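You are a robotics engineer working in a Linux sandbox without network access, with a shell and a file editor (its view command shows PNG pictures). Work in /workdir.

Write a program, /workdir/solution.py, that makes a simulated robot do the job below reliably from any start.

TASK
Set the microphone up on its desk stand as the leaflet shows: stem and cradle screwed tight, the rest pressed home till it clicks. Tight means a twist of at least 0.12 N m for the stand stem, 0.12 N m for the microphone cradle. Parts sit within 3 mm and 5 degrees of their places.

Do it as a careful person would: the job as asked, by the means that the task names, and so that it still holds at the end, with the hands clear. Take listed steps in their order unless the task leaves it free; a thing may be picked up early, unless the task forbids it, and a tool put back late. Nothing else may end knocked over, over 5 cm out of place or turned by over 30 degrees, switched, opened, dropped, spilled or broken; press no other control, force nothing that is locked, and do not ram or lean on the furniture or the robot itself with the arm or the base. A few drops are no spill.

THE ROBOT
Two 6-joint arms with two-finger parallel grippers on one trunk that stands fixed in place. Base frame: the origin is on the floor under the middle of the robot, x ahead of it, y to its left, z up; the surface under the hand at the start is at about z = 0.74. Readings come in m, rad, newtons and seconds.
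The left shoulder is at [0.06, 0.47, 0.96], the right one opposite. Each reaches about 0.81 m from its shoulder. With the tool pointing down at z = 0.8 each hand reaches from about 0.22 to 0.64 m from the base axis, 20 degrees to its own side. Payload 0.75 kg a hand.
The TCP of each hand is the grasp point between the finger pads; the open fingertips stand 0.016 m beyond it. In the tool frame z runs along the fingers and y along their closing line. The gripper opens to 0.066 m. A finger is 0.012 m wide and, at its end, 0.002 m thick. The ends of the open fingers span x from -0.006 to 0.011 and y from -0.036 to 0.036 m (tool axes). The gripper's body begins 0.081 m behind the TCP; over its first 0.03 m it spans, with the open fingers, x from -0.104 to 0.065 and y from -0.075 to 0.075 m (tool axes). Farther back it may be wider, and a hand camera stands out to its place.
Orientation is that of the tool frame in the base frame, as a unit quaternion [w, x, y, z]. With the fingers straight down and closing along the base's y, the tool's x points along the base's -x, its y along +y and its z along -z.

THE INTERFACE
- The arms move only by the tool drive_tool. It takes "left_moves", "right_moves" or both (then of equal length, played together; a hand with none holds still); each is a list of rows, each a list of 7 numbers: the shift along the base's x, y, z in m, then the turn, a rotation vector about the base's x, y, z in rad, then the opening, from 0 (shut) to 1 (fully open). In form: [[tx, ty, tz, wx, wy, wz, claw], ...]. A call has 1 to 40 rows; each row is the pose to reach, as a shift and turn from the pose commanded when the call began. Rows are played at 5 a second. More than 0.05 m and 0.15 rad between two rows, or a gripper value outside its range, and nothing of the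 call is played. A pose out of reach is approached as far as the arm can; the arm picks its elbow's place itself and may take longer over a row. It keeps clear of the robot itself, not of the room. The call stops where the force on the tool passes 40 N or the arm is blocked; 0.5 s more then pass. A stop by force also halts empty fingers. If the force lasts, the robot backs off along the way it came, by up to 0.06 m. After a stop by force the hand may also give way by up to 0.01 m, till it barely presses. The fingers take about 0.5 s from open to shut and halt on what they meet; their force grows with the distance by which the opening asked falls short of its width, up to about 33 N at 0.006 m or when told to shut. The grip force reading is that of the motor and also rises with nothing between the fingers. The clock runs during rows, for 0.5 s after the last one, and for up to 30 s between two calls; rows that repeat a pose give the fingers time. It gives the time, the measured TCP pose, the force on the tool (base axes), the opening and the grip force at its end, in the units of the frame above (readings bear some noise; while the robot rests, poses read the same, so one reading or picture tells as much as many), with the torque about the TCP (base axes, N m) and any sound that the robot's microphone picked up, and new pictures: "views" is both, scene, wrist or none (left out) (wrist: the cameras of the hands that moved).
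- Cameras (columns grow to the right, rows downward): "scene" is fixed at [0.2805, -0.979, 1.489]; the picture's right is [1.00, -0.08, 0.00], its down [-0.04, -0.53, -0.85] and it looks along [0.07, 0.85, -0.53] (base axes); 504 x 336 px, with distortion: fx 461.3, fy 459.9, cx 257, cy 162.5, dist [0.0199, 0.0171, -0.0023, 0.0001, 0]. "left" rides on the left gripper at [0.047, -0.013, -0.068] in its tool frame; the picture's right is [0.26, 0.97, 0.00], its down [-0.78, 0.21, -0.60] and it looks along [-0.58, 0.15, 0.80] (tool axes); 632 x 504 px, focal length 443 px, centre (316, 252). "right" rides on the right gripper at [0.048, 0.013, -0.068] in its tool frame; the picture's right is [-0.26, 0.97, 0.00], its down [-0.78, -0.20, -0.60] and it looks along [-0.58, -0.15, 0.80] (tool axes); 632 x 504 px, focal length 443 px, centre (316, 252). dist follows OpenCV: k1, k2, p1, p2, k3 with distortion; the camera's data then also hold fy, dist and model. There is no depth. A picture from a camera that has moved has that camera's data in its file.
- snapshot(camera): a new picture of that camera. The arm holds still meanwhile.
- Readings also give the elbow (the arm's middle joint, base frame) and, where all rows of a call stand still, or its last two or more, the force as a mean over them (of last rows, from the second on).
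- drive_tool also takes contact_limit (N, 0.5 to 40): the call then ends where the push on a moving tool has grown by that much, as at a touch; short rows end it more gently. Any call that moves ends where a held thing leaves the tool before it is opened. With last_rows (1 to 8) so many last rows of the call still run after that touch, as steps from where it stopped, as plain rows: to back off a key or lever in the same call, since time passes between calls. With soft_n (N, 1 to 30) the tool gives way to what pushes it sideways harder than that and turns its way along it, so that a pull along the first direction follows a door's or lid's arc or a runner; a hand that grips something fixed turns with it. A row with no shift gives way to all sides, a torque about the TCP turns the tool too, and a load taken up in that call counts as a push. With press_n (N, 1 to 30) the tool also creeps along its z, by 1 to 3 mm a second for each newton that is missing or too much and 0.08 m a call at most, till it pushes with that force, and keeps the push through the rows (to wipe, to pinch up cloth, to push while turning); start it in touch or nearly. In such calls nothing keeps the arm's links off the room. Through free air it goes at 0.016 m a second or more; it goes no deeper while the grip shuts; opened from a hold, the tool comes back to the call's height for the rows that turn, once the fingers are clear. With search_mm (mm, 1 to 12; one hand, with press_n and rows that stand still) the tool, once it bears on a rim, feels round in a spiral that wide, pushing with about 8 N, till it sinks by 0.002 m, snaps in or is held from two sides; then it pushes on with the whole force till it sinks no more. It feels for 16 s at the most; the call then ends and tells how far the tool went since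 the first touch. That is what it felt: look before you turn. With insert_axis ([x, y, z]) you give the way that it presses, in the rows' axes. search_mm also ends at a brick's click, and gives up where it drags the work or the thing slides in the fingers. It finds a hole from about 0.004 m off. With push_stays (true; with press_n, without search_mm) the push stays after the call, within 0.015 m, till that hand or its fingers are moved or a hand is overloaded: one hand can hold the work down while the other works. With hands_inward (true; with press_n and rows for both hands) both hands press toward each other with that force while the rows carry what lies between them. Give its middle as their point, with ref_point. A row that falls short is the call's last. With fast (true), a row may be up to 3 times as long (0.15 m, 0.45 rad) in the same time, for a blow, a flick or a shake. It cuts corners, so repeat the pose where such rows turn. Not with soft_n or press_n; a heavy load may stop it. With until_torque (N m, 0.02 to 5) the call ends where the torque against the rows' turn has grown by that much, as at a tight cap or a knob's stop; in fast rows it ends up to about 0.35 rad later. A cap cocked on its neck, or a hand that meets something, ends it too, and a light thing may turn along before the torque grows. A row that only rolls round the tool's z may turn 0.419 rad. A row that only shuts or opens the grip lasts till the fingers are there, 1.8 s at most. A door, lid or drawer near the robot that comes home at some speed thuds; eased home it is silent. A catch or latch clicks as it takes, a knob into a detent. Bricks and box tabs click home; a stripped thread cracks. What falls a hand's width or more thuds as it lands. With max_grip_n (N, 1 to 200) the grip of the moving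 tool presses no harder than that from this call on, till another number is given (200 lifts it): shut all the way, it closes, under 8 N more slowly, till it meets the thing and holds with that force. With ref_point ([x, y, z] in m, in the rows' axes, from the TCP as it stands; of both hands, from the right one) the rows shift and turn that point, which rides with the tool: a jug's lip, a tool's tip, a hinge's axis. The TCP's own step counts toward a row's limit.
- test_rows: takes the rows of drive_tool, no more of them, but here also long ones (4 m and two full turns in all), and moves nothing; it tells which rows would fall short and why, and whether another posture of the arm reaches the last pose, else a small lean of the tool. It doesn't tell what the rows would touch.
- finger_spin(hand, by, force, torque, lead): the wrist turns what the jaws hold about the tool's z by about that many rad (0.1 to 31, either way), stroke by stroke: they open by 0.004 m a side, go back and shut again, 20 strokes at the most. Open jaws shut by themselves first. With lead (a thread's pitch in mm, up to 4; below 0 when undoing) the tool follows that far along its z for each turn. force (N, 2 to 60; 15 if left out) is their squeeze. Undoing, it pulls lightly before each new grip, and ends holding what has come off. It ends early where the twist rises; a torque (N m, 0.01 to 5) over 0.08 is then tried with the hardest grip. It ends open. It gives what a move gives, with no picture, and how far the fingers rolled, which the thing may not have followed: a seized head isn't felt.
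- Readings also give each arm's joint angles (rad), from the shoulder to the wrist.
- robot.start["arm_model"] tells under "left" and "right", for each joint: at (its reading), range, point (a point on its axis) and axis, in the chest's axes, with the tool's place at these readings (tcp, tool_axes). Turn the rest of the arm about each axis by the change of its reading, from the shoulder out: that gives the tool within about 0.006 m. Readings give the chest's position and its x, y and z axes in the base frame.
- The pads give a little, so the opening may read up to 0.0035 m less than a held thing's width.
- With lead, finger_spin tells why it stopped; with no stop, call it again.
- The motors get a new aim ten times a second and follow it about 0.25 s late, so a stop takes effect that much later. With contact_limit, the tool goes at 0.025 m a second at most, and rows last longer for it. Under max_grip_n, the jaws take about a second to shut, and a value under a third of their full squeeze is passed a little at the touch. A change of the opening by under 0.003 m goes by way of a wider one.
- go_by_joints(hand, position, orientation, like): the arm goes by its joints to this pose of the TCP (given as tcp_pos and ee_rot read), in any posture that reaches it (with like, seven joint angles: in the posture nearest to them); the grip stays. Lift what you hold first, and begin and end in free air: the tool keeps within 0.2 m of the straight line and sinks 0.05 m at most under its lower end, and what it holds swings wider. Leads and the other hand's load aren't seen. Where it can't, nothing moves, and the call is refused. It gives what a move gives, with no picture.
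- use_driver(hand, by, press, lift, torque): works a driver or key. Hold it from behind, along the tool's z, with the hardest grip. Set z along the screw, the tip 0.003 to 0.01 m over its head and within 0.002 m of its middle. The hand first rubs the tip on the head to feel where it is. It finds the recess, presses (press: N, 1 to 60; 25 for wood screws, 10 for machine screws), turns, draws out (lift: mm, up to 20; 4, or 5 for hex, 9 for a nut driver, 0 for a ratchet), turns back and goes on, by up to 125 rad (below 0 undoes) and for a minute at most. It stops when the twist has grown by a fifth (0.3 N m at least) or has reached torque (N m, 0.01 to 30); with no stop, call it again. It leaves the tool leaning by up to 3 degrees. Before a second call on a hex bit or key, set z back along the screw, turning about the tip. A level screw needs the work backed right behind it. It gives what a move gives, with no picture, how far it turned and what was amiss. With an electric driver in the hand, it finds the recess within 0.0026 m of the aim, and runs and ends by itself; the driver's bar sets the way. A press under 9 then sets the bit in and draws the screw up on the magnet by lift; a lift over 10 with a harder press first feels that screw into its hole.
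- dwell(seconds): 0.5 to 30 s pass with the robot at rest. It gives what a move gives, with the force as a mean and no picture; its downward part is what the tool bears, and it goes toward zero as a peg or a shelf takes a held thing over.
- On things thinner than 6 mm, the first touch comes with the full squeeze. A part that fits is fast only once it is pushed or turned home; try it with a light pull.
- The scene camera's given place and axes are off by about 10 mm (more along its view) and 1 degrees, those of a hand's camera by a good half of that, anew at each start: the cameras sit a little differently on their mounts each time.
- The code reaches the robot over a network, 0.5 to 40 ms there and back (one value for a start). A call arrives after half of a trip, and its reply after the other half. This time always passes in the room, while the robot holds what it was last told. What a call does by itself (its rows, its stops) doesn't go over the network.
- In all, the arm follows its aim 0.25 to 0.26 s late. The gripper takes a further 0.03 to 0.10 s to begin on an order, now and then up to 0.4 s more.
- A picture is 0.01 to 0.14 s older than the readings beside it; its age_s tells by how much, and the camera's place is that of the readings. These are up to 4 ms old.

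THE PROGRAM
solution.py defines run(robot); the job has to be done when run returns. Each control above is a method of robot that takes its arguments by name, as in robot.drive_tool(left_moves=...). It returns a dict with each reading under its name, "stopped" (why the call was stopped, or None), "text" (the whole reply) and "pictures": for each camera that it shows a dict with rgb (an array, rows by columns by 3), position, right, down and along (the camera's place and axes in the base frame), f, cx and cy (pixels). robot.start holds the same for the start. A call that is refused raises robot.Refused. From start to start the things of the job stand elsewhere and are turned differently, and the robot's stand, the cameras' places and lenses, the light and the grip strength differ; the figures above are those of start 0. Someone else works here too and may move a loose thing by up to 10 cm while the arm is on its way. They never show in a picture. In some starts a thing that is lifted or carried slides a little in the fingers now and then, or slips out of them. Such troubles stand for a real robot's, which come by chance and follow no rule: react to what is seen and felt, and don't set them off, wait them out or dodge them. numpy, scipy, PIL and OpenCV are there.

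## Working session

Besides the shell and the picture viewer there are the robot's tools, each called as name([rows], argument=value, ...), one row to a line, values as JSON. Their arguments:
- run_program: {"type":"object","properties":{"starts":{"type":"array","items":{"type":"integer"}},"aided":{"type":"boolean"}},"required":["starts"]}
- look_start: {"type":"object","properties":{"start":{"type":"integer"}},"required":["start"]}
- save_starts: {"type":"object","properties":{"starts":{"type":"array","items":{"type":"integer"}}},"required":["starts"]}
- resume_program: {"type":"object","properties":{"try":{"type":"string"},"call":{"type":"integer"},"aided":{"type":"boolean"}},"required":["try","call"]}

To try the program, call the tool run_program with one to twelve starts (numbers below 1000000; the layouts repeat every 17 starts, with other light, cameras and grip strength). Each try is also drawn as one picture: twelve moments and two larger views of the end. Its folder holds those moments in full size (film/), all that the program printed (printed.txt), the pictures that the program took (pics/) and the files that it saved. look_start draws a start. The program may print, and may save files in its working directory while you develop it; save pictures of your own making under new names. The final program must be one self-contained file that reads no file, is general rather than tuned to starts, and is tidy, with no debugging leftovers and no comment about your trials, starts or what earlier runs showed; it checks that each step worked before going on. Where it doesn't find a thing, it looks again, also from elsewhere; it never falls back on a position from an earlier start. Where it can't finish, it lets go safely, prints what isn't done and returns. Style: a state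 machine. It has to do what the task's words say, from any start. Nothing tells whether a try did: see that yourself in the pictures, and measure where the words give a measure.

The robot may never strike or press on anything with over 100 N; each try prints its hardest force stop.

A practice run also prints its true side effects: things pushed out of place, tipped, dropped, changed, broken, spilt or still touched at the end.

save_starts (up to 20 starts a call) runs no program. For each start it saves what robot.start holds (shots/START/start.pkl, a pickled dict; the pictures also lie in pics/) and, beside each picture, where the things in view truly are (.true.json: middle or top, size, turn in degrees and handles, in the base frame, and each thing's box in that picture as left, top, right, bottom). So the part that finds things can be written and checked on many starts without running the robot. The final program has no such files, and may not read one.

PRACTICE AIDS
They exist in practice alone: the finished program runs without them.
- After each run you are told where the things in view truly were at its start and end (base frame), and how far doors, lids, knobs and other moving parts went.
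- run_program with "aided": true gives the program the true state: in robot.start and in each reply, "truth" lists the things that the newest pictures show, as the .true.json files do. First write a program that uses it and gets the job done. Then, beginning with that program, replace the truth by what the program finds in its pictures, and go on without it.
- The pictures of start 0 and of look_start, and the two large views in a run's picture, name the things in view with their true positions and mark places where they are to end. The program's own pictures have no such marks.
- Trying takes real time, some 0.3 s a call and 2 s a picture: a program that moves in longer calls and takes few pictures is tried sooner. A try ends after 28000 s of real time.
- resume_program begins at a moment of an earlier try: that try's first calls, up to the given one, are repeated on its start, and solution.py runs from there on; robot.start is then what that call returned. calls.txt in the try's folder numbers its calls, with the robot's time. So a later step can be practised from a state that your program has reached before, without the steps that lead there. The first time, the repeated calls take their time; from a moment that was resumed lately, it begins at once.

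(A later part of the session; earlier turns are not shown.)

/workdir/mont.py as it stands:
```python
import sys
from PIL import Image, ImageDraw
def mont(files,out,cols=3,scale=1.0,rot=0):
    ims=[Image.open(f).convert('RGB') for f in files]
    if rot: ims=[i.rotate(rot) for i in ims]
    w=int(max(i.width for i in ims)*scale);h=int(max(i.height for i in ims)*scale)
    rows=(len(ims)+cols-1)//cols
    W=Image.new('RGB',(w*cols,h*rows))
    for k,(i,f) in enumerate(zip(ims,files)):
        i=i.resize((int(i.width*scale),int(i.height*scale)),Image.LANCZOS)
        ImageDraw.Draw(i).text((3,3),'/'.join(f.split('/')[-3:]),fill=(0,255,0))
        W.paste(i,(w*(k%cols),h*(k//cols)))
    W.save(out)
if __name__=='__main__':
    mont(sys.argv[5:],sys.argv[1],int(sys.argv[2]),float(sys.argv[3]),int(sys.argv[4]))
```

run_program(starts=[103,104,105,106,107,108,109,110,111])

```text
start 103: the program ran to its end; ended at 802 s after 476 calls; force stops 0; side effects: none; picture: runs/062_start103/film.png
truly, at the start (base frame, m): stand stem middle [0.409, 0.164, 0.78], turned 84.0 degrees; microphone cradle middle [0.286, 0.028, 0.763], turned 50.0 degrees; microphone body middle [0.293, -0.108, 0.799], turned 72.0 degrees; mesh grille middle [0.528, 0.168, 0.766], turned 5.0 degrees; pop shield middle [0.578, 0.093, 0.869], turned -68.0 degrees; stand base middle [0.44, 0.022, 0.758], turned -90.0 degrees; new valve middle [0.45, 0.32, 0.791], turned -90.0 degrees; cassette album middle [0.435, -0.335, 0.774], turned -22.0 degrees; brown mailer left inner wall middle [0.265, -0.373, 0.741], turned to 0.0 degrees (shut 90.0, open 0.0); valve holder middle [0.45, 0.32, 0.751], turned -90.0 degrees
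truly, at the end (base frame, m): stand stem middle [0.436, 0.033, 0.801], turned 92.0 degrees; microphone cradle middle [0.436, 0.033, 0.854], turned 62.0 degrees; microphone body middle [0.436, 0.033, 0.91], turned 109.0 degrees; mesh grille middle [0.436, 0.033, 0.962], turned -49.0 degrees; pop shield middle [0.438, -0.027, 0.882], turned -89.0 degrees; valve guard middle [0.456, 0.495, 0.859], turned -90.0 degrees; brown mailer left outer wall middle [0.265, -0.454, 0.741], turned to -0.0 degrees (shut 90.0, open 0.0); brown mailer left wall top middle [0.265, -0.413, 0.741], turned to 0.0 degrees (shut 90.0, open 0.0); brown mailer left back ear middle [0.358, -0.47, 0.741], turned to 0.0 degrees (shut 90.0, open 0.0); brown mailer left inner wall middle [0.265, -0.373, 0.741], turned to 0.0 degrees (shut 90.0, open 0.0); brown mailer back wall middle [0.359, -0.58, 0.741], turned to -0.0 degrees (shut 90.0, open 0.0); new valve middle [0.45, 0.32, 0.791], turned -90.0 degrees; cassette album middle [0.435, -0.335, 0.774], turned -22.0 degrees; valve preamp middle [0.48, 0.495, 0.817], turned -90.0 degrees; brown mailer left lid wing middle [0.451, -0.475, 0.741], turned to 0.0 degrees (shut 90.0, open 0.0); brown mailer lid middle [0.451, -0.58, 0.741], turned to -0.0 degrees (shut 90.0, open 0.0)
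truly, parts that move: brown mailer left inner wall turns from 90 (shut) to 0 (open) degrees: 0 at the start, 0 to 0 on the way, 0 at the end; preamp gain knob turns from -140 (shut) to 140 (open) degrees: -140 at the start, -140 to -140 on the way, -140 at the end; brown mailer left back ear turns from 90 (shut) to 0 (open) degrees: 0 at the start, 0 to 0 on the way, 0 at the end; brown mailer left lid wing turns from 90 (shut) to 0 (open) degrees: 0 at the start, 0 to 0 on the way, 0 at the end; brown mailer lid turns from 90 (shut) to 0 (open) degrees: -0 at the start, -0 to -0 on the way, -0 at the end; brown mailer left outer wall turns from 90 (shut) to 0 (open) degrees: -0 at the start, -0 to -0 on the way, -0 at the end; brown mailer left wall top turns from 90 (shut) to 0 (open) degrees: 0 at the start, 0 to 0 on the way, 0 at the end; brown mailer back wall turns from 90 (shut) to 0 (open) degrees: -0 at the start, -0 to -0 on the way, -0 at the end
The microphone is set up.

start 104: the program ran to its end; ended at 783 s after 451 calls; force stops 0; side effects: none; picture: runs/062_start104/film.png
truly, at the start (base frame, m): stand stem middle [0.596, 0.161, 0.78], turned 35.0 degrees; microphone cradle middle [0.308, 0.058, 0.763], turned 142.0 degrees; microphone body middle [0.382, 0.07, 0.799], turned 178.0 degrees; mesh grille middle [0.361, -0.081, 0.766], turned -131.0 degrees; pop shield middle [0.44, 0.202, 0.869], turned -48.0 degrees; cassette album middle [0.485, -0.285, 0.774], turned -22.0 degrees; stand base middle [0.49, 0.072, 0.758], turned -90.0 degrees; brown mailer left inner wall middle [0.315, -0.323, 0.741], turned to 0.0 degrees (shut 90.0, open 0.0); shield holder middle [0.44, 0.202, 0.752], turned -48.0 degrees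; brown mailer left wall top middle [0.315, -0.363, 0.741], turned to 0.0 degrees (shut 90.0, open 0.0); thumb nut middle [0.506, 0.477, 0.892], turned -90.0 degrees; new valve middle [0.5, 0.37, 0.791], turned -90.0 degrees; brown mailer left outer wall middle [0.315, -0.404, 0.741], turned to -0.0 degrees (shut 90.0, open 0.0); brown mailer left back ear middle [0.408, -0.42, 0.741], turned to 0.0 degrees (shut 90.0, open 0.0)
truly, at the end (base frame, m): stand stem middle [0.485, 0.085, 0.801], turned 60.0 degrees; microphone cradle middle [0.485, 0.085, 0.854], turned 146.0 degrees; microphone body middle [0.485, 0.085, 0.91], turned -168.0 degrees; mesh grille middle [0.485, 0.085, 0.962], turned -132.0 degrees; pop shield middle [0.485, 0.025, 0.882], turned -91.0 degrees; thumb nut middle [0.506, 0.477, 0.892], turned -90.0 degrees; valve guard middle [0.506, 0.545, 0.859], turned -90.0 degrees; milky valve middle [0.506, 0.519, 0.828], turned -90.0 degrees; brown mailer middle [0.315, -0.53, 0.741], turned -90.0 degrees; brown mailer left outer wall middle [0.315, -0.404, 0.741], turned to -0.0 degrees (shut 90.0, open 0.0); brown mailer left wall top middle [0.315, -0.363, 0.741], turned to 0.0 degrees (shut 90.0, open 0.0); brown mailer back wall middle [0.409, -0.53, 0.741], turned to -0.0 degrees (shut 90.0, open 0.0); brown mailer left back ear middle [0.408, -0.42, 0.741], turned to 0.0 degrees (shut 90.0, open 0.0); brown mailer left inner wall middle [0.315, -0.323, 0.741], turned to 0.0 degrees (shut 90.0, open 0.0); new valve middle [0.5, 0.37, 0.791], turned -90.0 degrees; valve preamp middle [0.53, 0.545, 0.817], turned -90.0 degrees
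truly, parts that move: brown mailer left inner wall turns from 90 (shut) to 0 (open) degrees: 0 at the start, 0 to 0 on the way, 0 at the end; brown mailer left wall top turns from 90 (shut) to 0 (open) degrees: 0 at the start, 0 to 0 on the way, 0 at the end; brown mailer left outer wall turns from 90 (shut) to 0 (open) degrees: -0 at the start, -0 to -0 on the way, -0 at the end; brown mailer left back ear turns from 90 (shut) to 0 (open) degrees: 0 at the start, 0 to 0 on the way, 0 at the end; brown mailer left lid wing turns from 90 (shut) to 0 (open) degrees: 0 at the start, 0 to 0 on the way, 0 at the end; brown mailer back wall turns from 90 (shut) to 0 (open) degrees: -0 at the start, -0 to -0 on the way, -0 at the end; brown mailer lid turns from 90 (shut) to 0 (open) degrees: -0 at the start, -0 to -0 on the way, -0 at the end; preamp gain knob turns from -140 (shut) to 140 (open) degrees: -140 at the start, -140 to -140 on the way, -140 at the end
The microphone is set up.

start 105: the program ran to its end; ended at 916 s after 529 calls; force stops 0; side effects: none; picture: runs/062_start105/film.png
truly, at the start (base frame, m): stand stem middle [0.465, -0.267, 0.78], turned -80.0 degrees; microphone cradle middle [0.386, -0.007, 0.763], turned 41.0 degrees; microphone body middle [0.394, -0.177, 0.799], turned 175.0 degrees; mesh grille middle [0.548, 0.104, 0.766], turned -54.0 degrees; pop shield middle [0.598, 0.025, 0.869], turned -68.0 degrees; new valve middle [0.5, 0.22, 0.791], turned -90.0 degrees; valve holder middle [0.5, 0.22, 0.751], turned -90.0 degrees; stand base middle [0.49, -0.078, 0.758], turned -90.0 degrees; valve guard middle [0.506, 0.395, 0.859], turned -90.0 degrees; preamp gain knob middle [0.463, 0.331, 0.764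], turned to -140.0 degrees (shut -140.0, open 140.0); cassette album middle [0.485, -0.435, 0.774], turned -22.0 degrees; shield holder middle [0.598, 0.025, 0.752], turned -68.0 degrees; brown mailer left inner wall middle [0.315, -0.473, 0.741], turned to 0.0 degrees (shut 90.0, open 0.0); valve middle [0.506, 0.421, 0.828], turned -90.0 degrees; brown mailer left wall top middle [0.315, -0.513, 0.741], turned to 0.0 degrees (shut 90.0, open 0.0); valve preamp middle [0.53, 0.395, 0.817], turned -90.0 degrees
truly, at the end (base frame, m): stand stem middle [0.475, -0.074, 0.801], turned -25.0 degrees; microphone cradle middle [0.475, -0.074, 0.854], turned 77.0 degrees; microphone body middle [0.475, -0.074, 0.91], turned 123.0 degrees; mesh grille middle [0.475, -0.074, 0.962], turned -112.0 degrees; pop shield middle [0.483, -0.134, 0.882], turned -83.0 degrees; thumb nut middle [0.506, 0.463, 0.892], turned -90.0 degrees; valve guard middle [0.506, 0.395, 0.859], turned -90.0 degrees; thumb nut middle [0.506, 0.327, 0.892], turned -90.0 degrees; brown mailer left inner wall middle [0.315, -0.473, 0.741], turned to 0.0 degrees (shut 90.0, open 0.0); valve middle [0.506, 0.421, 0.828], turned -90.0 degrees; milky valve middle [0.506, 0.369, 0.828], turned -90.0 degrees; cassette album middle [0.485, -0.435, 0.774], turned -22.0 degrees; brown mailer left back ear middle [0.408, -0.57, 0.741], turned to 0.0 degrees (shut 90.0, open 0.0); valve preamp middle [0.53, 0.395, 0.817], turned -90.0 degrees; brown mailer left lid wing middle [0.501, -0.575, 0.741], turned to 0.0 degrees (shut 90.0, open 0.0)
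truly, parts that move: preamp gain knob turns from -140 (shut) to 140 (open) degrees: -140 at the start, -140 to -140 on the way, -140 at the end; brown mailer left inner wall turns from 90 (shut) to 0 (open) degrees: 0 at the start, 0 to 0 on the way, 0 at the end; brown mailer left wall top turns from 90 (shut) to 0 (open) degrees: 0 at the start, 0 to 0 on the way, 0 at the end; brown mailer left back ear turns from 90 (shut) to 0 (open) degrees: 0 at the start, 0 to 0 on the way, 0 at the end; brown mailer left outer wall turns from 90 (shut) to 0 (open) degrees: -0 at the start, -0 to -0 on the way, -0 at the end; brown mailer left lid wing turns from 90 (shut) to 0 (open) degrees: 0 at the start, 0 to 0 on the way, 0 at the end; brown mailer lid turns from 90 (shut) to 0 (open) degrees: -0 at the start, -0 to -0 on the way, -0 at the end; brown mailer left front ear turns from 90 (shut) to 0 (open) degrees: -0 at the start, -0 to -0 on the way, -0 at the end
Trouble: the cradle is not where it was
Trouble: the body has slid in the fingers
Trouble: the left hand was stopped: stopped in row 3 (right hand): the held thing left the tool; the commanded pose is now the measured one
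The microphone is set up.

start 106: the program ran to its end; ended at 779 s after 444 calls; force stops 0; side effects: none; picture: runs/062_start106/film.png
truly, at the start (base frame, m): stand stem middle [0.406, -0.258, 0.78], turned -138.0 degrees; microphone cradle middle [0.308, -0.127, 0.763], turned 148.0 degrees; microphone body middle [0.538, -0.263, 0.799], turned -134.0 degrees; mesh grille middle [0.396, -0.02, 0.766], turned 164.0 degrees; pop shield middle [0.504, 0.045, 0.869], turned -33.0 degrees; new valve middle [0.45, 0.17, 0.791], turned -90.0 degrees; thumb nut middle [0.456, 0.277, 0.892], turned -90.0 degrees; shield holder middle [0.504, 0.045, 0.752], turned -33.0 degrees; valve holder middle [0.45, 0.17, 0.751], turned -90.0 degrees; stand base middle [0.44, -0.128, 0.758], turned -90.0 degrees; valve guard middle [0.456, 0.345, 0.859], turned -90.0 degrees; milky valve middle [0.456, 0.319, 0.828], turned -90.0 degrees; preamp gain knob middle [0.413, 0.281, 0.764], turned to -140.0 degrees (shut -140.0, open 140.0); valve middle [0.456, 0.371, 0.828], turned -90.0 degrees; valve preamp middle [0.48, 0.345, 0.817], turned -90.0 degrees
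truly, at the end (base frame, m): stand stem middle [0.439, -0.12, 0.801], turned -122.0 degrees; microphone cradle middle [0.439, -0.12, 0.854], turned 138.0 degrees; microphone body middle [0.439, -0.12, 0.91], turned -90.0 degrees; mesh grille middle [0.439, -0.12, 0.962], turned -166.0 degrees; pop shield middle [0.439, -0.18, 0.882], turned -89.0 degrees; thumb nut middle [0.456, 0.413, 0.892], turned -90.0 degrees; valve guard middle [0.456, 0.345, 0.859], turned -90.0 degrees; thumb nut middle [0.456, 0.277, 0.892], turned -90.0 degrees; cassette album middle [0.435, -0.485, 0.774], turned -22.0 degrees; valve preamp middle [0.48, 0.345, 0.817], turned -90.0 degrees; brown mailer left lid wing middle [0.451, -0.625, 0.741], turned to 0.0 degrees (shut 90.0, open 0.0)
truly, parts that move: preamp gain knob turns from -140 (shut) to 140 (open) degrees: -140 at the start, -140 to -140 on the way, -140 at the end; brown mailer left inner wall turns from 90 (shut) to 0 (open) degrees: 0 at the start, 0 to 0 on the way, 0 at the end; brown mailer left wall top turns from 90 (shut) to 0 (open) degrees: 0 at the start, 0 to 0 on the way, 0 at the end; brown mailer left back ear turns from 90 (shut) to 0 (open) degrees: 0 at the start, 0 to 0 on the way, 0 at the end; brown mailer left lid wing turns from 90 (shut) to 0 (open) degrees: 0 at the start, 0 to 0 on the way, 0 at the end; brown mailer left outer wall turns from 90 (shut) to 0 (open) degrees: -0 at the start, -0 to -0 on the way, -0 at the end; brown mailer lid turns from 90 (shut) to 0 (open) degrees: -0 at the start, -0 to -0 on the way, -0 at the end
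The microphone is set up.

start 107: the program ran to its end; ended at 831 s after 454 calls; force stops 0; side effects: none; picture: runs/062_start107/film.png
truly, at the start (base frame, m): stand stem middle [0.496, -0.011, 0.78], turned -37.0 degrees; microphone cradle middle [0.575, -0.226, 0.763], turned 5.0 degrees; microphone body middle [0.328, -0.008, 0.799], turned -114.0 degrees; mesh grille middle [0.3, -0.227, 0.766], turned 59.0 degrees; pop shield middle [0.579, -0.045, 0.869], turned -56.0 degrees; thumb nut middle [0.456, 0.277, 0.892], turned -90.0 degrees; new valve middle [0.45, 0.17, 0.791], turned -90.0 degrees; valve holder middle [0.45, 0.17, 0.751], turned -90.0 degrees; valve guard middle [0.456, 0.345, 0.859], turned -90.0 degrees; milky valve middle [0.456, 0.319, 0.828], turned -90.0 degrees; preamp gain knob middle [0.413, 0.281, 0.764], turned to -140.0 degrees (shut -140.0, open 140.0); valve middle [0.456, 0.371, 0.828], turned -90.0 degrees; thumb nut middle [0.456, 0.413, 0.892], turned -90.0 degrees; stand base middle [0.44, -0.128, 0.758], turned -90.0 degrees; valve preamp middle [0.48, 0.345, 0.817], turned -90.0 degrees; shield holder middle [0.579, -0.045, 0.752], turned -56.0 degrees
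truly, at the end (base frame, m): stand stem middle [0.438, -0.122, 0.801], turned 9.0 degrees; microphone cradle middle [0.438, -0.122, 0.854], turned 25.0 degrees; microphone body middle [0.438, -0.122, 0.91], turned -159.0 degrees; mesh grille middle [0.438, -0.122, 0.962], turned -21.0 degrees; pop shield middle [0.438, -0.182, 0.882], turned -91.0 degrees; thumb nut middle [0.456, 0.413, 0.892], turned -90.0 degrees; valve guard middle [0.456, 0.345, 0.859], turned -90.0 degrees; thumb nut middle [0.456, 0.277, 0.892], turned -90.0 degrees; cassette album middle [0.435, -0.485, 0.774], turned -22.0 degrees; scrap tray middle [0.47, 0.525, 0.754], turned -88.0 degrees; valve preamp middle [0.48, 0.345, 0.817], turned -90.0 degrees; brown mailer left lid wing middle [0.451, -0.625, 0.741], turned to 0.0 degrees (shut 90.0, open 0.0)
truly, parts that move: preamp gain knob turns from -140 (shut) to 140 (open) degrees: -140 at the start, -140 to -140 on the way, -140 at the end; brown mailer left inner wall turns from 90 (shut) to 0 (open) degrees: 0 at the start, 0 to 0 on the way, 0 at the end; brown mailer left wall top turns from 90 (shut) to 0 (open) degrees: 0 at the start, 0 to 0 on the way, 0 at the end; brown mailer left back ear turns from 90 (shut) to 0 (open) degrees: 0 at the start, 0 to 0 on the way, 0 at the end; brown mailer left lid wing turns from 90 (shut) to 0 (open) degrees: 0 at the start, 0 to 0 on the way, 0 at the end; brown mailer left outer wall turns from 90 (shut) to 0 (open) degrees: -0 at the start, -0 to -0 on the way, -0 at the end; brown mailer lid turns from 90 (shut) to 0 (open) degrees: -0 at the start, -0 to -0 on the way, -0 at the end
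The microphone is set up.

start 108: the program ran to its end; ended at 999 s after 574 calls; force stops 0; side effects: none; picture: runs/062_start108/film.png
truly, at the start (base frame, m): stand stem middle [0.535, 0.212, 0.78], turned -17.0 degrees; microphone cradle middle [0.588, -0.049, 0.763], turned 168.0 degrees; microphone body middle [0.625, -0.136, 0.799], turned 174.0 degrees; mesh grille middle [0.328, -0.178, 0.766], turned -19.0 degrees; pop shield middle [0.468, 0.143, 0.869], turned -70.0 degrees; new valve middle [0.45, 0.27, 0.791], turned -90.0 degrees; stand base middle [0.44, -0.028, 0.758], turned -90.0 degrees; shield holder middle [0.468, 0.143, 0.752], turned -70.0 degrees; valve holder middle [0.45, 0.27, 0.751], turned -90.0 degrees; valve guard middle [0.456, 0.445, 0.859], turned -90.0 degrees; cassette album middle [0.435, -0.385, 0.774], turned -22.0 degrees; preamp gain knob middle [0.413, 0.381, 0.764], turned to -140.0 degrees (shut -140.0, open 140.0); brown mailer left inner wall middle [0.265, -0.423, 0.741], turned to 0.0 degrees (shut 90.0, open 0.0); valve preamp middle [0.48, 0.445, 0.817], turned -90.0 degrees
truly, at the end (base frame, m): stand stem middle [0.437, -0.047, 0.801], turned 95.0 degrees; microphone cradle middle [0.437, -0.047, 0.854], turned 92.0 degrees; microphone body middle [0.437, -0.047, 0.91], turned -157.0 degrees; mesh grille middle [0.437, -0.047, 0.962], turned -101.0 degrees; pop shield middle [0.415, -0.103, 0.882], turned -111.0 degrees; thumb nut middle [0.456, 0.513, 0.892], turned -90.0 degrees; valve guard middle [0.456, 0.445, 0.859], turned -90.0 degrees; thumb nut middle [0.456, 0.377, 0.892], turned -90.0 degrees; valve middle [0.456, 0.471, 0.828], turned -90.0 degrees;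 milky valve middle [0.456, 0.419, 0.828], turned -90.0 degrees; brown mailer left inner wall middle [0.265, -0.423, 0.741], turned to 0.0 degrees (shut 90.0, open 0.0); brown mailer left front ear middle [0.172, -0.52, 0.741], turned to -0.0 degrees (shut 90.0, open 0.0); cassette album middle [0.435, -0.385, 0.774], turned -22.0 degrees; valve preamp middle [0.48, 0.445, 0.817], turned -90.0 degrees; brown mailer front wall middle [0.171, -0.63, 0.741], turned to -0.0 degrees (shut 90.0, open 0.0); brown mailer left lid wing middle [0.451, -0.525, 0.741], turned to 0.0 degrees (shut 90.0, open 0.0)
truly, parts that move: preamp gain knob turns from -140 (shut) to 140 (open) degrees: -140 at the start, -140 to -140 on the way, -140 at the end; brown mailer left inner wall turns from 90 (shut) to 0 (open) degrees: 0 at the start, 0 to 0 on the way, 0 at the end; brown mailer left lid wing turns from 90 (shut) to 0 (open) degrees: 0 at the start, 0 to 0 on the way, 0 at the end; brown mailer lid turns from 90 (shut) to 0 (open) degrees: -0 at the start, -0 to -0 on the way, -0 at the end; brown mailer tuck flap turns from 90 (shut) to 0 (open) degrees: -0 at the start, -0 to -0 on the way, -0 at the end; brown mailer left back ear turns from 90 (shut) to 0 (open) degrees: 0 at the start, 0 to 0 on the way, 0 at the end; brown mailer left wall top turns from 90 (shut) to 0 (open) degrees: 0 at the start, 0 to 0 on the way, 0 at the end; brown mailer left outer wall turns from 90 (shut) to 0 (open) degrees: -0 at the start, -0 to -0 on the way, -0 at the end
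Trouble: the stem has slipped out
Trouble: the cradle has slid in the fingers
The microphone is set up.

start 109: the program ran to its end; ended at 1082 s after 661 calls; force stops 0; side effects: none; picture: runs/062_start109/film.png
truly, at the start (base frame, m): stand stem middle [0.496, -0.196, 0.78], turned 165.0 degrees; microphone cradle middle [0.523, 0.114, 0.763], turned 15.0 degrees; microphone body middle [0.335, 0.076, 0.799], turned -157.0 degrees; mesh grille middle [0.315, -0.097, 0.766], turned -105.0 degrees; pop shield middle [0.414, 0.107, 0.869], turned -31.0 degrees; stand base middle [0.44, -0.028, 0.758], turned -90.0 degrees; shield holder middle [0.414, 0.107, 0.752], turned -31.0 degrees; cassette album middle [0.435, -0.385, 0.774], turned -22.0 degrees; new valve middle [0.45, 0.27, 0.791], turned -90.0 degrees; brown mailer left inner wall middle [0.265, -0.423, 0.741], turned to 0.0 degrees (shut 90.0, open 0.0); valve holder middle [0.45, 0.27, 0.751], turned -90.0 degrees; preamp gain knob middle [0.413, 0.381, 0.764], turned to -140.0 degrees (shut -140.0, open 140.0)
truly, at the end (base frame, m): stand stem middle [0.435, -0.04, 0.801], turned -174.0 degrees; microphone cradle middle [0.435, -0.04, 0.854], turned 77.0 degrees; microphone body middle [0.435, -0.04, 0.91], turned 169.0 degrees; mesh grille middle [0.435, -0.04, 0.962], turned -179.0 degrees; pop shield middle [0.437, -0.1, 0.882], turned -89.0 degrees; thumb nut middle [0.456, 0.513, 0.892], turned -90.0 degrees; valve guard middle [0.456, 0.445, 0.859], turned -90.0 degrees; thumb nut middle [0.456, 0.377, 0.892], turned -90.0 degrees; milky valve middle [0.456, 0.419, 0.828], turned -90.0 degrees; brown mailer left inner wall middle [0.265, -0.423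, 0.741], turned to 0.0 degrees (shut 90.0, open 0.0); brown mailer left back ear middle [0.358, -0.52, 0.741], turned to 0.0 degrees (shut 90.0, open 0.0); preamp gain knob middle [0.413, 0.381, 0.764], turned to -140.0 degrees (shut -140.0, open 140.0); cassette album middle [0.435, -0.385, 0.774], turned -22.0 degrees; valve preamp middle [0.48, 0.445, 0.817], turned -90.0 degrees; brown mailer left lid wing middle [0.451, -0.525, 0.741], turned to 0.0 degrees (shut 90.0, open 0.0); new valve middle [0.45, 0.27, 0.791], turned -90.0 degrees
truly, parts that move: brown mailer left inner wall turns from 90 (shut) to 0 (open) degrees: 0 at the start, 0 to 0 on the way, 0 at the end; preamp gain knob turns from -140 (shut) to 140 (open) degrees: -140 at the start, -140 to -140 on the way, -140 at the end; brown mailer left lid wing turns from 90 (shut) to 0 (open) degrees: 0 at the start, 0 to 0 on the way, 0 at the end; brown mailer tuck flap turns from 90 (shut) to 0 (open) degrees: -0 at the start, -0 to -0 on the way, -0 at the end; brown mailer left wall top turns from 90 (shut) to 0 (open) degrees: 0 at the start, 0 to 0 on the way, 0 at the end; brown mailer left outer wall turns from 90 (shut) to 0 (open) degrees: -0 at the start, -0 to -0 on the way, -0 at the end; brown mailer left front ear turns from 90 (shut) to 0 (open) degrees: -0 at the start, -0 to -0 on the way, -0 at the end; brown mailer left back ear turns from 90 (shut) to 0 (open) degrees: 0 at the start, 0 to 0 on the way, 0 at the end
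Trouble: the stem is not where it was
Trouble: the cradle is not where it was
Trouble: the grille has slid in the fingers
The microphone is set up.

start 110: the program ran to its end; ended at 830 s after 466 calls; force stops 0; side effects: none; picture: runs/062_start110/film.png
truly, at the start (base frame, m): stand stem middle [0.443, -0.104, 0.78], turned 54.0 degrees; microphone cradle middle [0.339, 0.019, 0.763], turned 153.0 degrees; microphone body middle [0.423, 0.128, 0.799], turned -54.0 degrees; mesh grille middle [0.543, 0.016, 0.766], turned 132.0 degrees; pop shield middle [0.574, 0.101, 0.869], turned -39.0 degrees; thumb nut middle [0.456, 0.427, 0.892], turned -90.0 degrees; new valve middle [0.45, 0.32, 0.791], turned -90.0 degrees; valve holder middle [0.45, 0.32, 0.751], turned -90.0 degrees; cassette album middle [0.435, -0.335, 0.774], turned -22.0 degrees; valve guard middle [0.456, 0.495, 0.859], turned -90.0 degrees; milky valve middle [0.456, 0.469, 0.828], turned -90.0 degrees; stand base middle [0.44, 0.022, 0.758], turned -90.0 degrees; preamp gain knob middle [0.413, 0.431, 0.764], turned to -140.0 degrees (shut -140.0, open 140.0); shield holder middle [0.574, 0.101, 0.752], turned -39.0 degrees; brown mailer left inner wall middle [0.265, -0.373, 0.741], turned to 0.0 degrees (shut 90.0, open 0.0); brown mailer left wall top middle [0.265, -0.413, 0.741], turned to 0.0 degrees (shut 90.0, open 0.0)
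truly, at the end (base frame, m): stand stem middle [0.441, 0.041, 0.801], turned 57.0 degrees; microphone cradle middle [0.441, 0.041, 0.854], turned 130.0 degrees; microphone body middle [0.441, 0.041, 0.91], turned -27.0 degrees; mesh grille middle [0.441, 0.041, 0.962], turned 89.0 degrees; pop shield middle [0.429, -0.017, 0.882], turned -99.0 degrees; thumb nut middle [0.456, 0.563, 0.892], turned -90.0 degrees; brown mailer left outer wall middle [0.265, -0.454, 0.741], turned to -0.0 degrees (shut 90.0, open 0.0); brown mailer left wall top middle [0.265, -0.413, 0.741], turned to 0.0 degrees (shut 90.0, open 0.0); brown mailer left back ear middle [0.358, -0.47, 0.741], turned to 0.0 degrees (shut 90.0, open 0.0); brown mailer left inner wall middle [0.265, -0.373, 0.741], turned to 0.0 degrees (shut 90.0, open 0.0); brown mailer back wall middle [0.359, -0.58, 0.741], turned to -0.0 degrees (shut 90.0, open 0.0); cassette album middle [0.435, -0.335, 0.774], turned -22.0 degrees; new valve middle [0.45, 0.32, 0.791], turned -90.0 degrees; brown mailer left lid wing middle [0.451, -0.475, 0.741], turned to 0.0 degrees (shut 90.0, open 0.0); brown mailer lid middle [0.451, -0.58, 0.741], turned to -0.0 degrees (shut 90.0, open 0.0); valve holder middle [0.45, 0.32, 0.751], turned -90.0 degrees
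truly, parts that move: preamp gain knob turns from -140 (shut) to 140 (open) degrees: -140 at the start, -140 to -140 on the way, -140 at the end; brown mailer left inner wall turns from 90 (shut) to 0 (open) degrees: 0 at the start, 0 to 0 on the way, 0 at the end; brown mailer left wall top turns from 90 (shut) to 0 (open) degrees: 0 at the start, 0 to 0 on the way, 0 at the end; brown mailer left outer wall turns from 90 (shut) to 0 (open) degrees: -0 at the start, -0 to -0 on the way, -0 at the end; brown mailer left lid wing turns from 90 (shut) to 0 (open) degrees: 0 at the start, 0 to 0 on the way, 0 at the end; brown mailer left back ear turns from 90 (shut) to 0 (open) degrees: 0 at the start, 0 to 0 on the way, 0 at the end; brown mailer lid turns from 90 (shut) to 0 (open) degrees: -0 at the start, -0 to -0 on the way, -0 at the end; brown mailer tuck flap turns from 90 (shut) to 0 (open) degrees: -0 at the start, -0 to -0 on the way, -0 at the end
The microphone is set up.

start 111: the program ran to its end; ended at 1126 s after 663 calls; force stops 0; side effects: none; picture: runs/062_start111/film.png
truly, at the start (base frame, m): stand stem middle [0.37, 0.029, 0.78], turned -51.0 degrees; microphone cradle middle [0.335, -0.163, 0.763], turned 38.0 degrees; microphone body middle [0.589, -0.225, 0.799], turned -130.0 degrees; mesh grille middle [0.636, -0.145, 0.766], turned -166.0 degrees; pop shield middle [0.524, -0.005, 0.869], turned -27.0 degrees; new valve middle [0.5, 0.17, 0.791], turned -90.0 degrees; thumb nut middle [0.506, 0.277, 0.892], turned -90.0 degrees; stand base middle [0.49, -0.128, 0.758], turned -90.0 degrees; shield holder middle [0.524, -0.005, 0.752], turned -27.0 degrees; valve holder middle [0.5, 0.17, 0.751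], turned -90.0 degrees; valve guard middle [0.506, 0.345, 0.859], turned -90.0 degrees; preamp gain knob middle [0.463, 0.281, 0.764], turned to -140.0 degrees (shut -140.0, open 140.0); cassette album middle [0.485, -0.485, 0.774], turned -22.0 degrees; brown mailer left inner wall middle [0.315, -0.523, 0.741], turned to 0.0 degrees (shut 90.0, open 0.0); valve preamp middle [0.53, 0.345, 0.817], turned -90.0 degrees
truly, at the end (base frame, m): stand stem middle [0.49, -0.12, 0.801], turned -65.0 degrees; microphone cradle middle [0.49, -0.12, 0.854], turned 32.0 degrees; microphone body middle [0.49, -0.12, 0.91], turned -141.0 degrees; mesh grille middle [0.49, -0.12, 0.962], turned -167.0 degrees; pop shield middle [0.489, -0.18, 0.882], turned -88.0 degrees; brown mailer left inner wall middle [0.315, -0.523, 0.741], turned to 0.0 degrees (shut 90.0, open 0.0); brown mailer left wall top middle [0.315, -0.563, 0.741], turned to 0.0 degrees (shut 90.0, open 0.0); brown mailer left outer wall middle [0.315, -0.604, 0.741], turned to -0.0 degrees (shut 90.0, open 0.0); brown mailer left front ear middle [0.222, -0.62, 0.741], turned to -0.0 degrees (shut 90.0, open 0.0); cassette album middle [0.485, -0.485, 0.774], turned -22.0 degrees; brown mailer left back ear middle [0.408, -0.62, 0.741], turned to 0.0 degrees (shut 90.0, open 0.0)
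truly, parts that move: preamp gain knob turns from -140 (shut) to 140 (open) degrees: -140 at the start, -140 to -140 on the way, -140 at the end; brown mailer left inner wall turns from 90 (shut) to 0 (open) degrees: 0 at the start, 0 to 0 on the way, 0 at the end; brown mailer left lid wing turns from 90 (shut) to 0 (open) degrees: 0 at the start, 0 to 0 on the way, 0 at the end; brown mailer left outer wall turns from 90 (shut) to 0 (open) degrees: -0 at the start, -0 to -0 on the way, -0 at the end; brown mailer lid turns from 90 (shut) to 0 (open) degrees: -0 at the start, -0 to -0 on the way, -0 at the end; brown mailer left front ear turns from 90 (shut) to 0 (open) degrees: -0 at the start, -0 to -0 on the way, -0 at the end; brown mailer front wall turns from 90 (shut) to 0 (open) degrees: -0 at the start, -0 to -0 on the way, -0 at the end; brown mailer left wall top turns from 90 (shut) to 0 (open) degrees: 0 at the start, 0 to 0 on the way, 0 at the end
Trouble: the shield does not go on
The microphone is set up.
```

```bash
cd /workdir; ls runs/062_start105 runs/062_start105/film; grep -n -i "left the tool\|thud\|heard" runs/062_start105/calls.txt runs/062_start108/calls.txt runs/062_start111/calls.txt| cut -c1-260 | head -30; head -c 600 runs/062_start105/calls.txt
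```

```text
runs/062_start105:
calls.txt
film
film.png
pics
printed.txt
solution.py

runs/062_start105/film:
00_0s.png
01_33s.png
02_92s.png
03_118s.png
04_166s.png
05_211s.png
06_304s.png
07_379s.png
08_523s.png
09_649s.png
10_855s.png
11_916s.png
1 4.6 s drive_tool
2 9.4 s drive_tool
3 9.5 s snapshot
4 11.9 s drive_tool
5 11.9 s snapshot
6 15.3 s drive_tool
7 15.3 s snapshot
8 18.1 s drive_tool
9 18.1 s snapshot
10 23.1 s drive_tool
11 23.1 s snapshot
12 27.1 s drive_tool
13 27.2 s snapshot
14 32.6 s drive_tool
15 32.6 s snapshot
16 36.4 s drive_tool
17 39.5 s drive_tool
18 42.1 s drive_tool
19 42.1 s snapshot
20 44.5 s drive_tool
21 44.6 s snapshot
22 49.9 s drive_tool
23 49.9 s snapshot
24 54.4 s drive_tool
25 54.5 s snapshot
26 58.7 s drive_tool
27 58.7 s snapshot
28 61.1 s drive_tool
29 61.1 s snapshot
30 63.9 s drive_tool
31 63.9 
```

View /workdir/runs/062_start105/film.png

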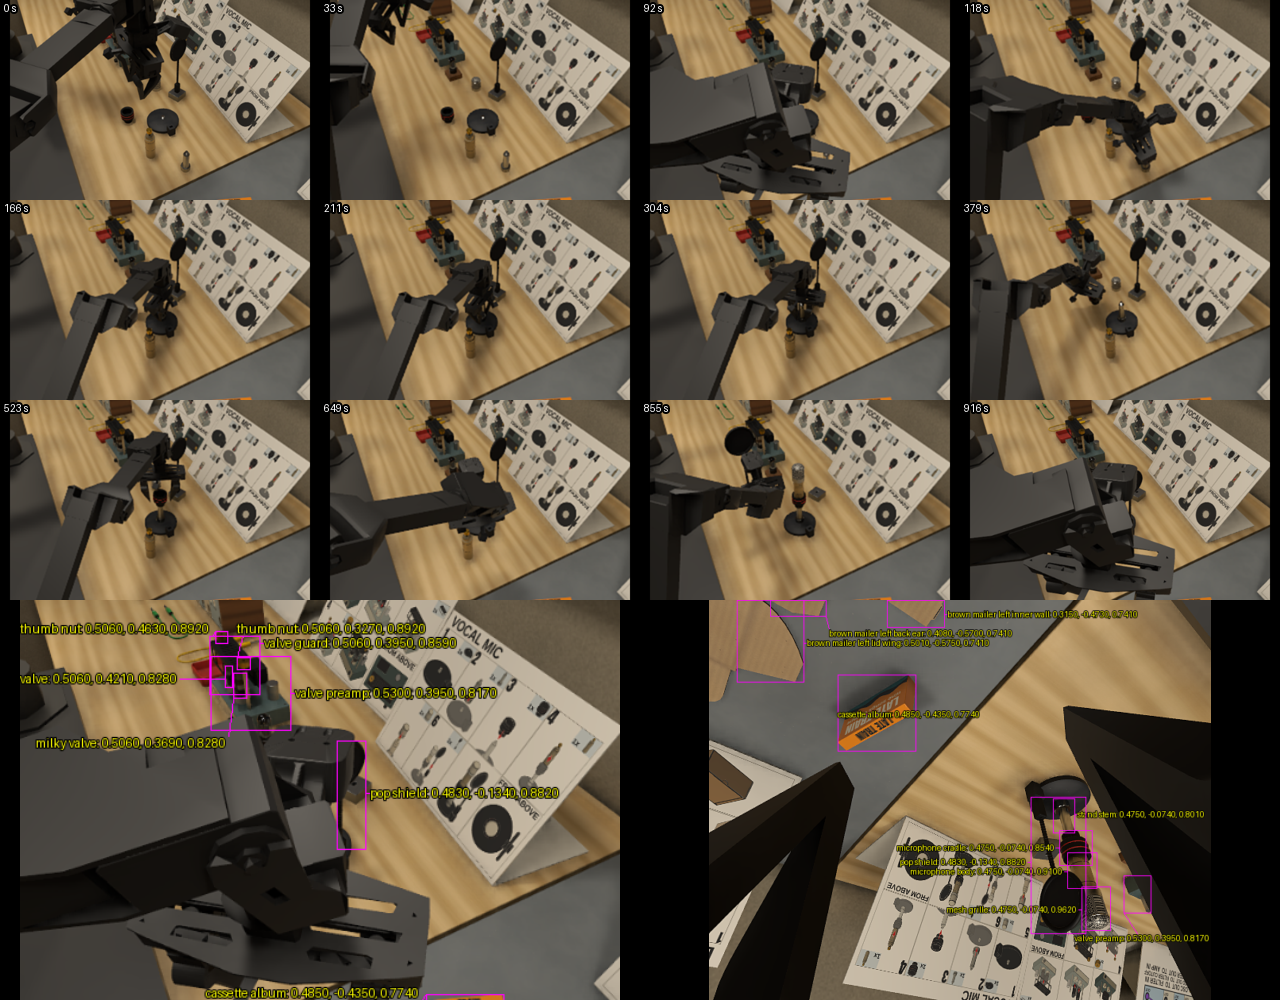

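```bash
cd /workdir; awk '$1>=455' runs/062_start105/calls.txt | awk '{printf "%s:%s%s ",$1,$2,substr($4,1,1)}'; echo; ls runs/062_start105/pics/*.png | tail -22 | xargs -n1 basename | tr '\n' ' '; python mont.py m1.png 6 0.36 1 $(ls runs/062_start105/pics/*.png | tail -18)
```

```text
455:790.5d 456:791.7d 457:793.2d 458:796.6d 459:796.6s 460:799.7d 461:799.7s 462:803.0d 463:808.5d 464:808.5s 465:810.1d 466:811.5d 467:811.5s 468:812.9d 469:813.9d 470:814.8d 471:816.1d 472:818.2d 473:818.2s 474:821.6d 475:823.1d 476:824.5d 477:824.5s 478:826.4d 479:831.1d 480:835.2d 481:835.2s 482:838.6d 483:840.0d 484:840.0s 485:842.9d 486:843.8d 487:844.8d 488:845.7d 489:846.9d 490:848.0d 491:849.6d 492:849.6s 493:855.2d 494:859.4d 495:862.4d 496:864.1d 497:866.2d 498:868.1d 499:869.8d 500:871.7d 501:873.4d 502:873.5s 503:876.9d 504:878.3d 505:878.3s 506:881.5d 507:882.4d 508:883.4d 509:884.3d 510:885.3d 511:885.3s 512:887.9d 513:888.9d 514:888.9s 515:891.9d 516:893.0d 517:893.0s 518:895.9d 519:897.1d 520:898.2d 521:899.4d 522:900.5d 523:901.7d 524:902.9d 525:907.0d 526:907.0s 527:909.9d 528:910.0s 529:915.8d 
467_left.png 472_left.png 478_left.png 482_left.png 485_left.png 492_left.png 506_left.png 508_left.png 512_left.png 515_left.png 521_left.png 525_left.png 529_right.png 532_right.png 540_right.png 551_right.png 554_right.png 560_right.png 563_right.png 566_right.png 576_right.png 578_right.png 
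```

View /workdir/m1.png

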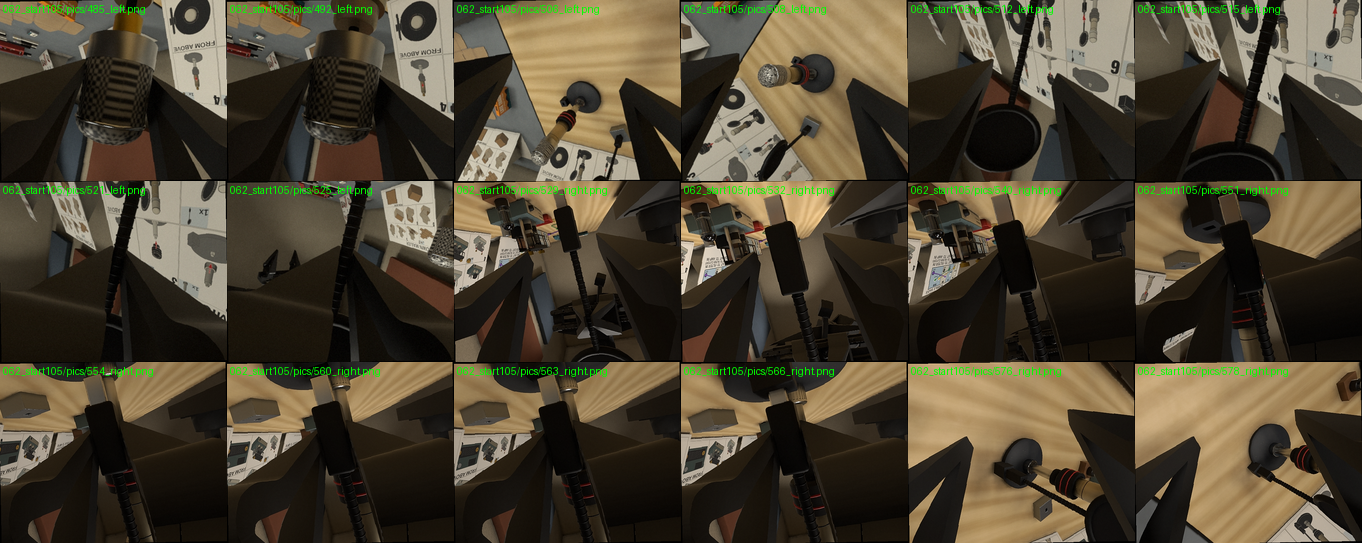

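```bash
cd /workdir; python mont.py m1.png 6 0.36 1 $(ls runs/062_start105/pics/*.png | tail -42 | head -24);  awk '$1>=365 && $1<455' runs/062_start105/calls.txt | awk '{printf "%s:%s%s ",$1,$2,substr($4,1,1)}'
```

```text
365:646.9d 366:649.1d 367:650.2d 368:653.8d 369:653.8s 370:659.7d 371:659.7s 372:663.2d 373:663.2s 374:671.1d 375:674.8d 376:674.8s 377:676.3d 378:677.7d 379:677.7s 380:679.0d 381:680.0d 382:680.9d 383:682.1d 384:684.0d 385:684.1s 386:686.6d 387:688.1d 388:689.7d 389:691.1d 390:691.1s 391:694.2d 392:695.8d 393:695.8s 394:698.0d 395:698.0s 396:700.0d 397:701.1d 398:702.3d 399:702.3s 400:704.2d 401:705.4d 402:706.5d 403:707.7d 404:708.8d 405:710.0d 406:711.1d 407:712.3d 408:713.8d 409:714.8d 410:719.6d 411:719.7s 412:725.3d 413:725.4s 414:732.0d 415:733.0d 416:736.3d 417:739.4d 418:739.5s 419:741.0d 420:742.3d 421:742.3s 422:743.7d 423:744.6d 424:746.0d 425:747.9d 426:748.0s 427:750.7d 428:752.2d 429:753.8d 430:755.4d 431:756.9d 432:757.0s 433:765.3d 434:766.5d 435:766.5s 436:768.7d 437:769.7d 438:769.7s 439:771.6d 440:772.7d 441:773.9d 442:775.0d 443:776.2d 444:777.3d 445:777.4s 446:780.0d 447:781.1d 448:782.3d 449:783.4d 450:784.6d 451:785.7d 452:786.9d 453:788.0d 454:789.4d 
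```

View /workdir/m1.png

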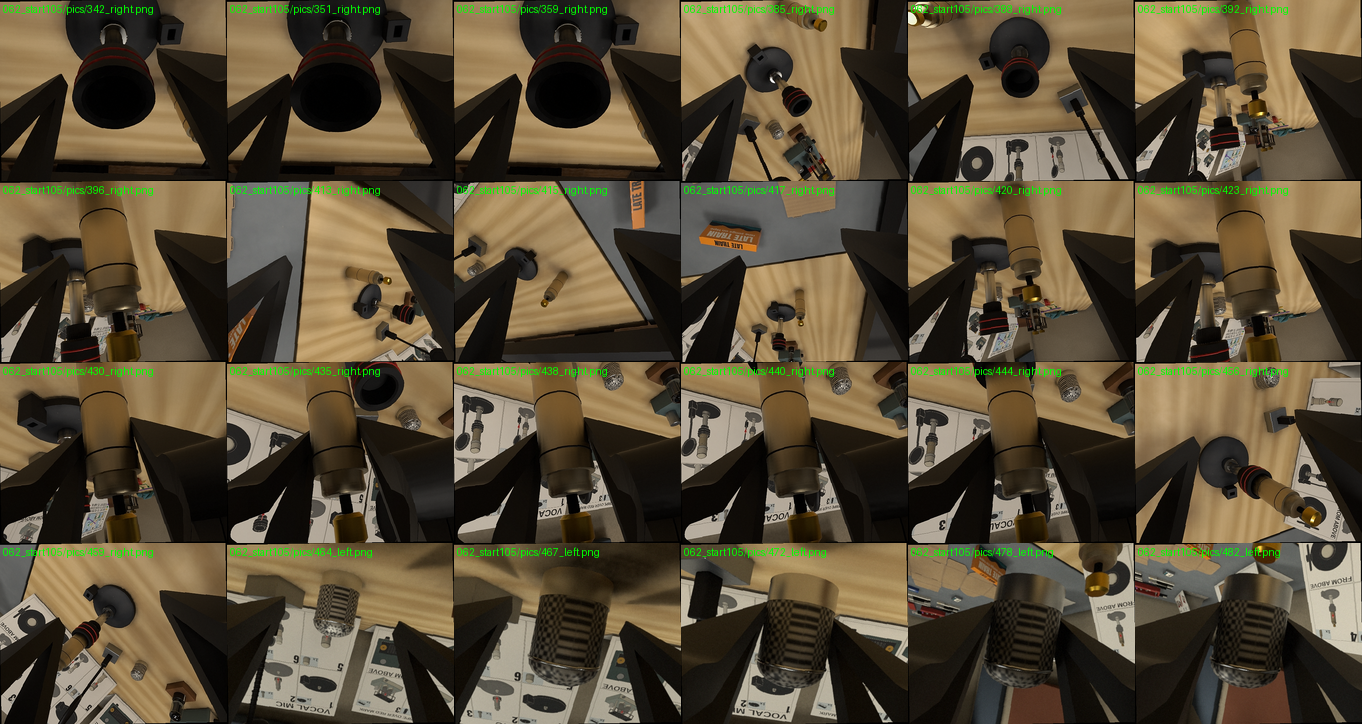

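View /workdir/runs/062_start108/film.png

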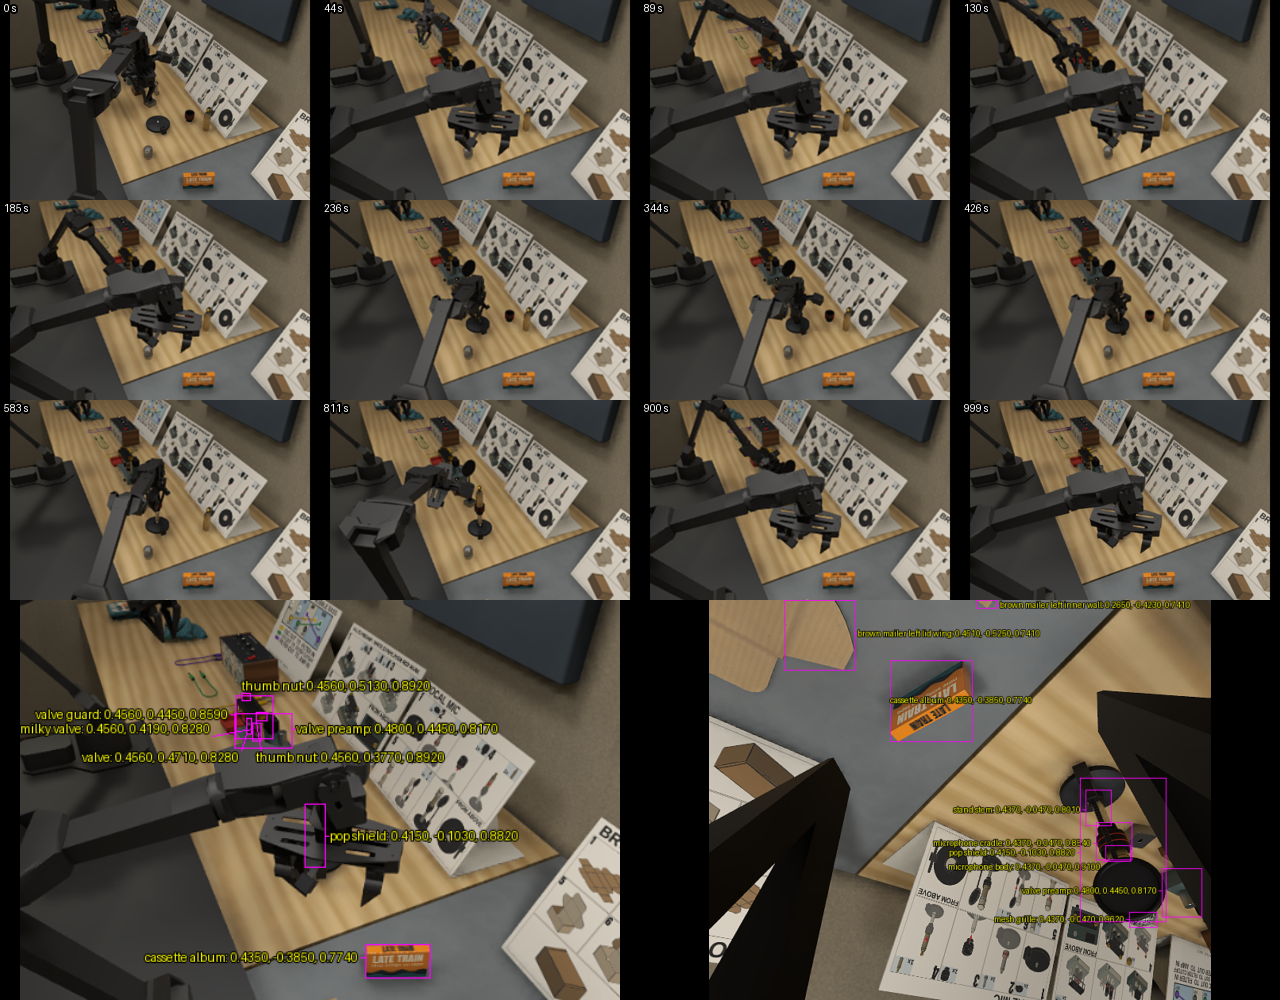

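```bash
cd /workdir; python mont.py m1.png 6 0.36 1 $(ls runs/062_start108/pics/*.png | sed -n 19,42p); python mont.py m2.png 6 0.36 1 $(ls runs/062_start111/pics/*.png | tail -42 | awk 'NR%2==0')
```

```text
(no output)
```

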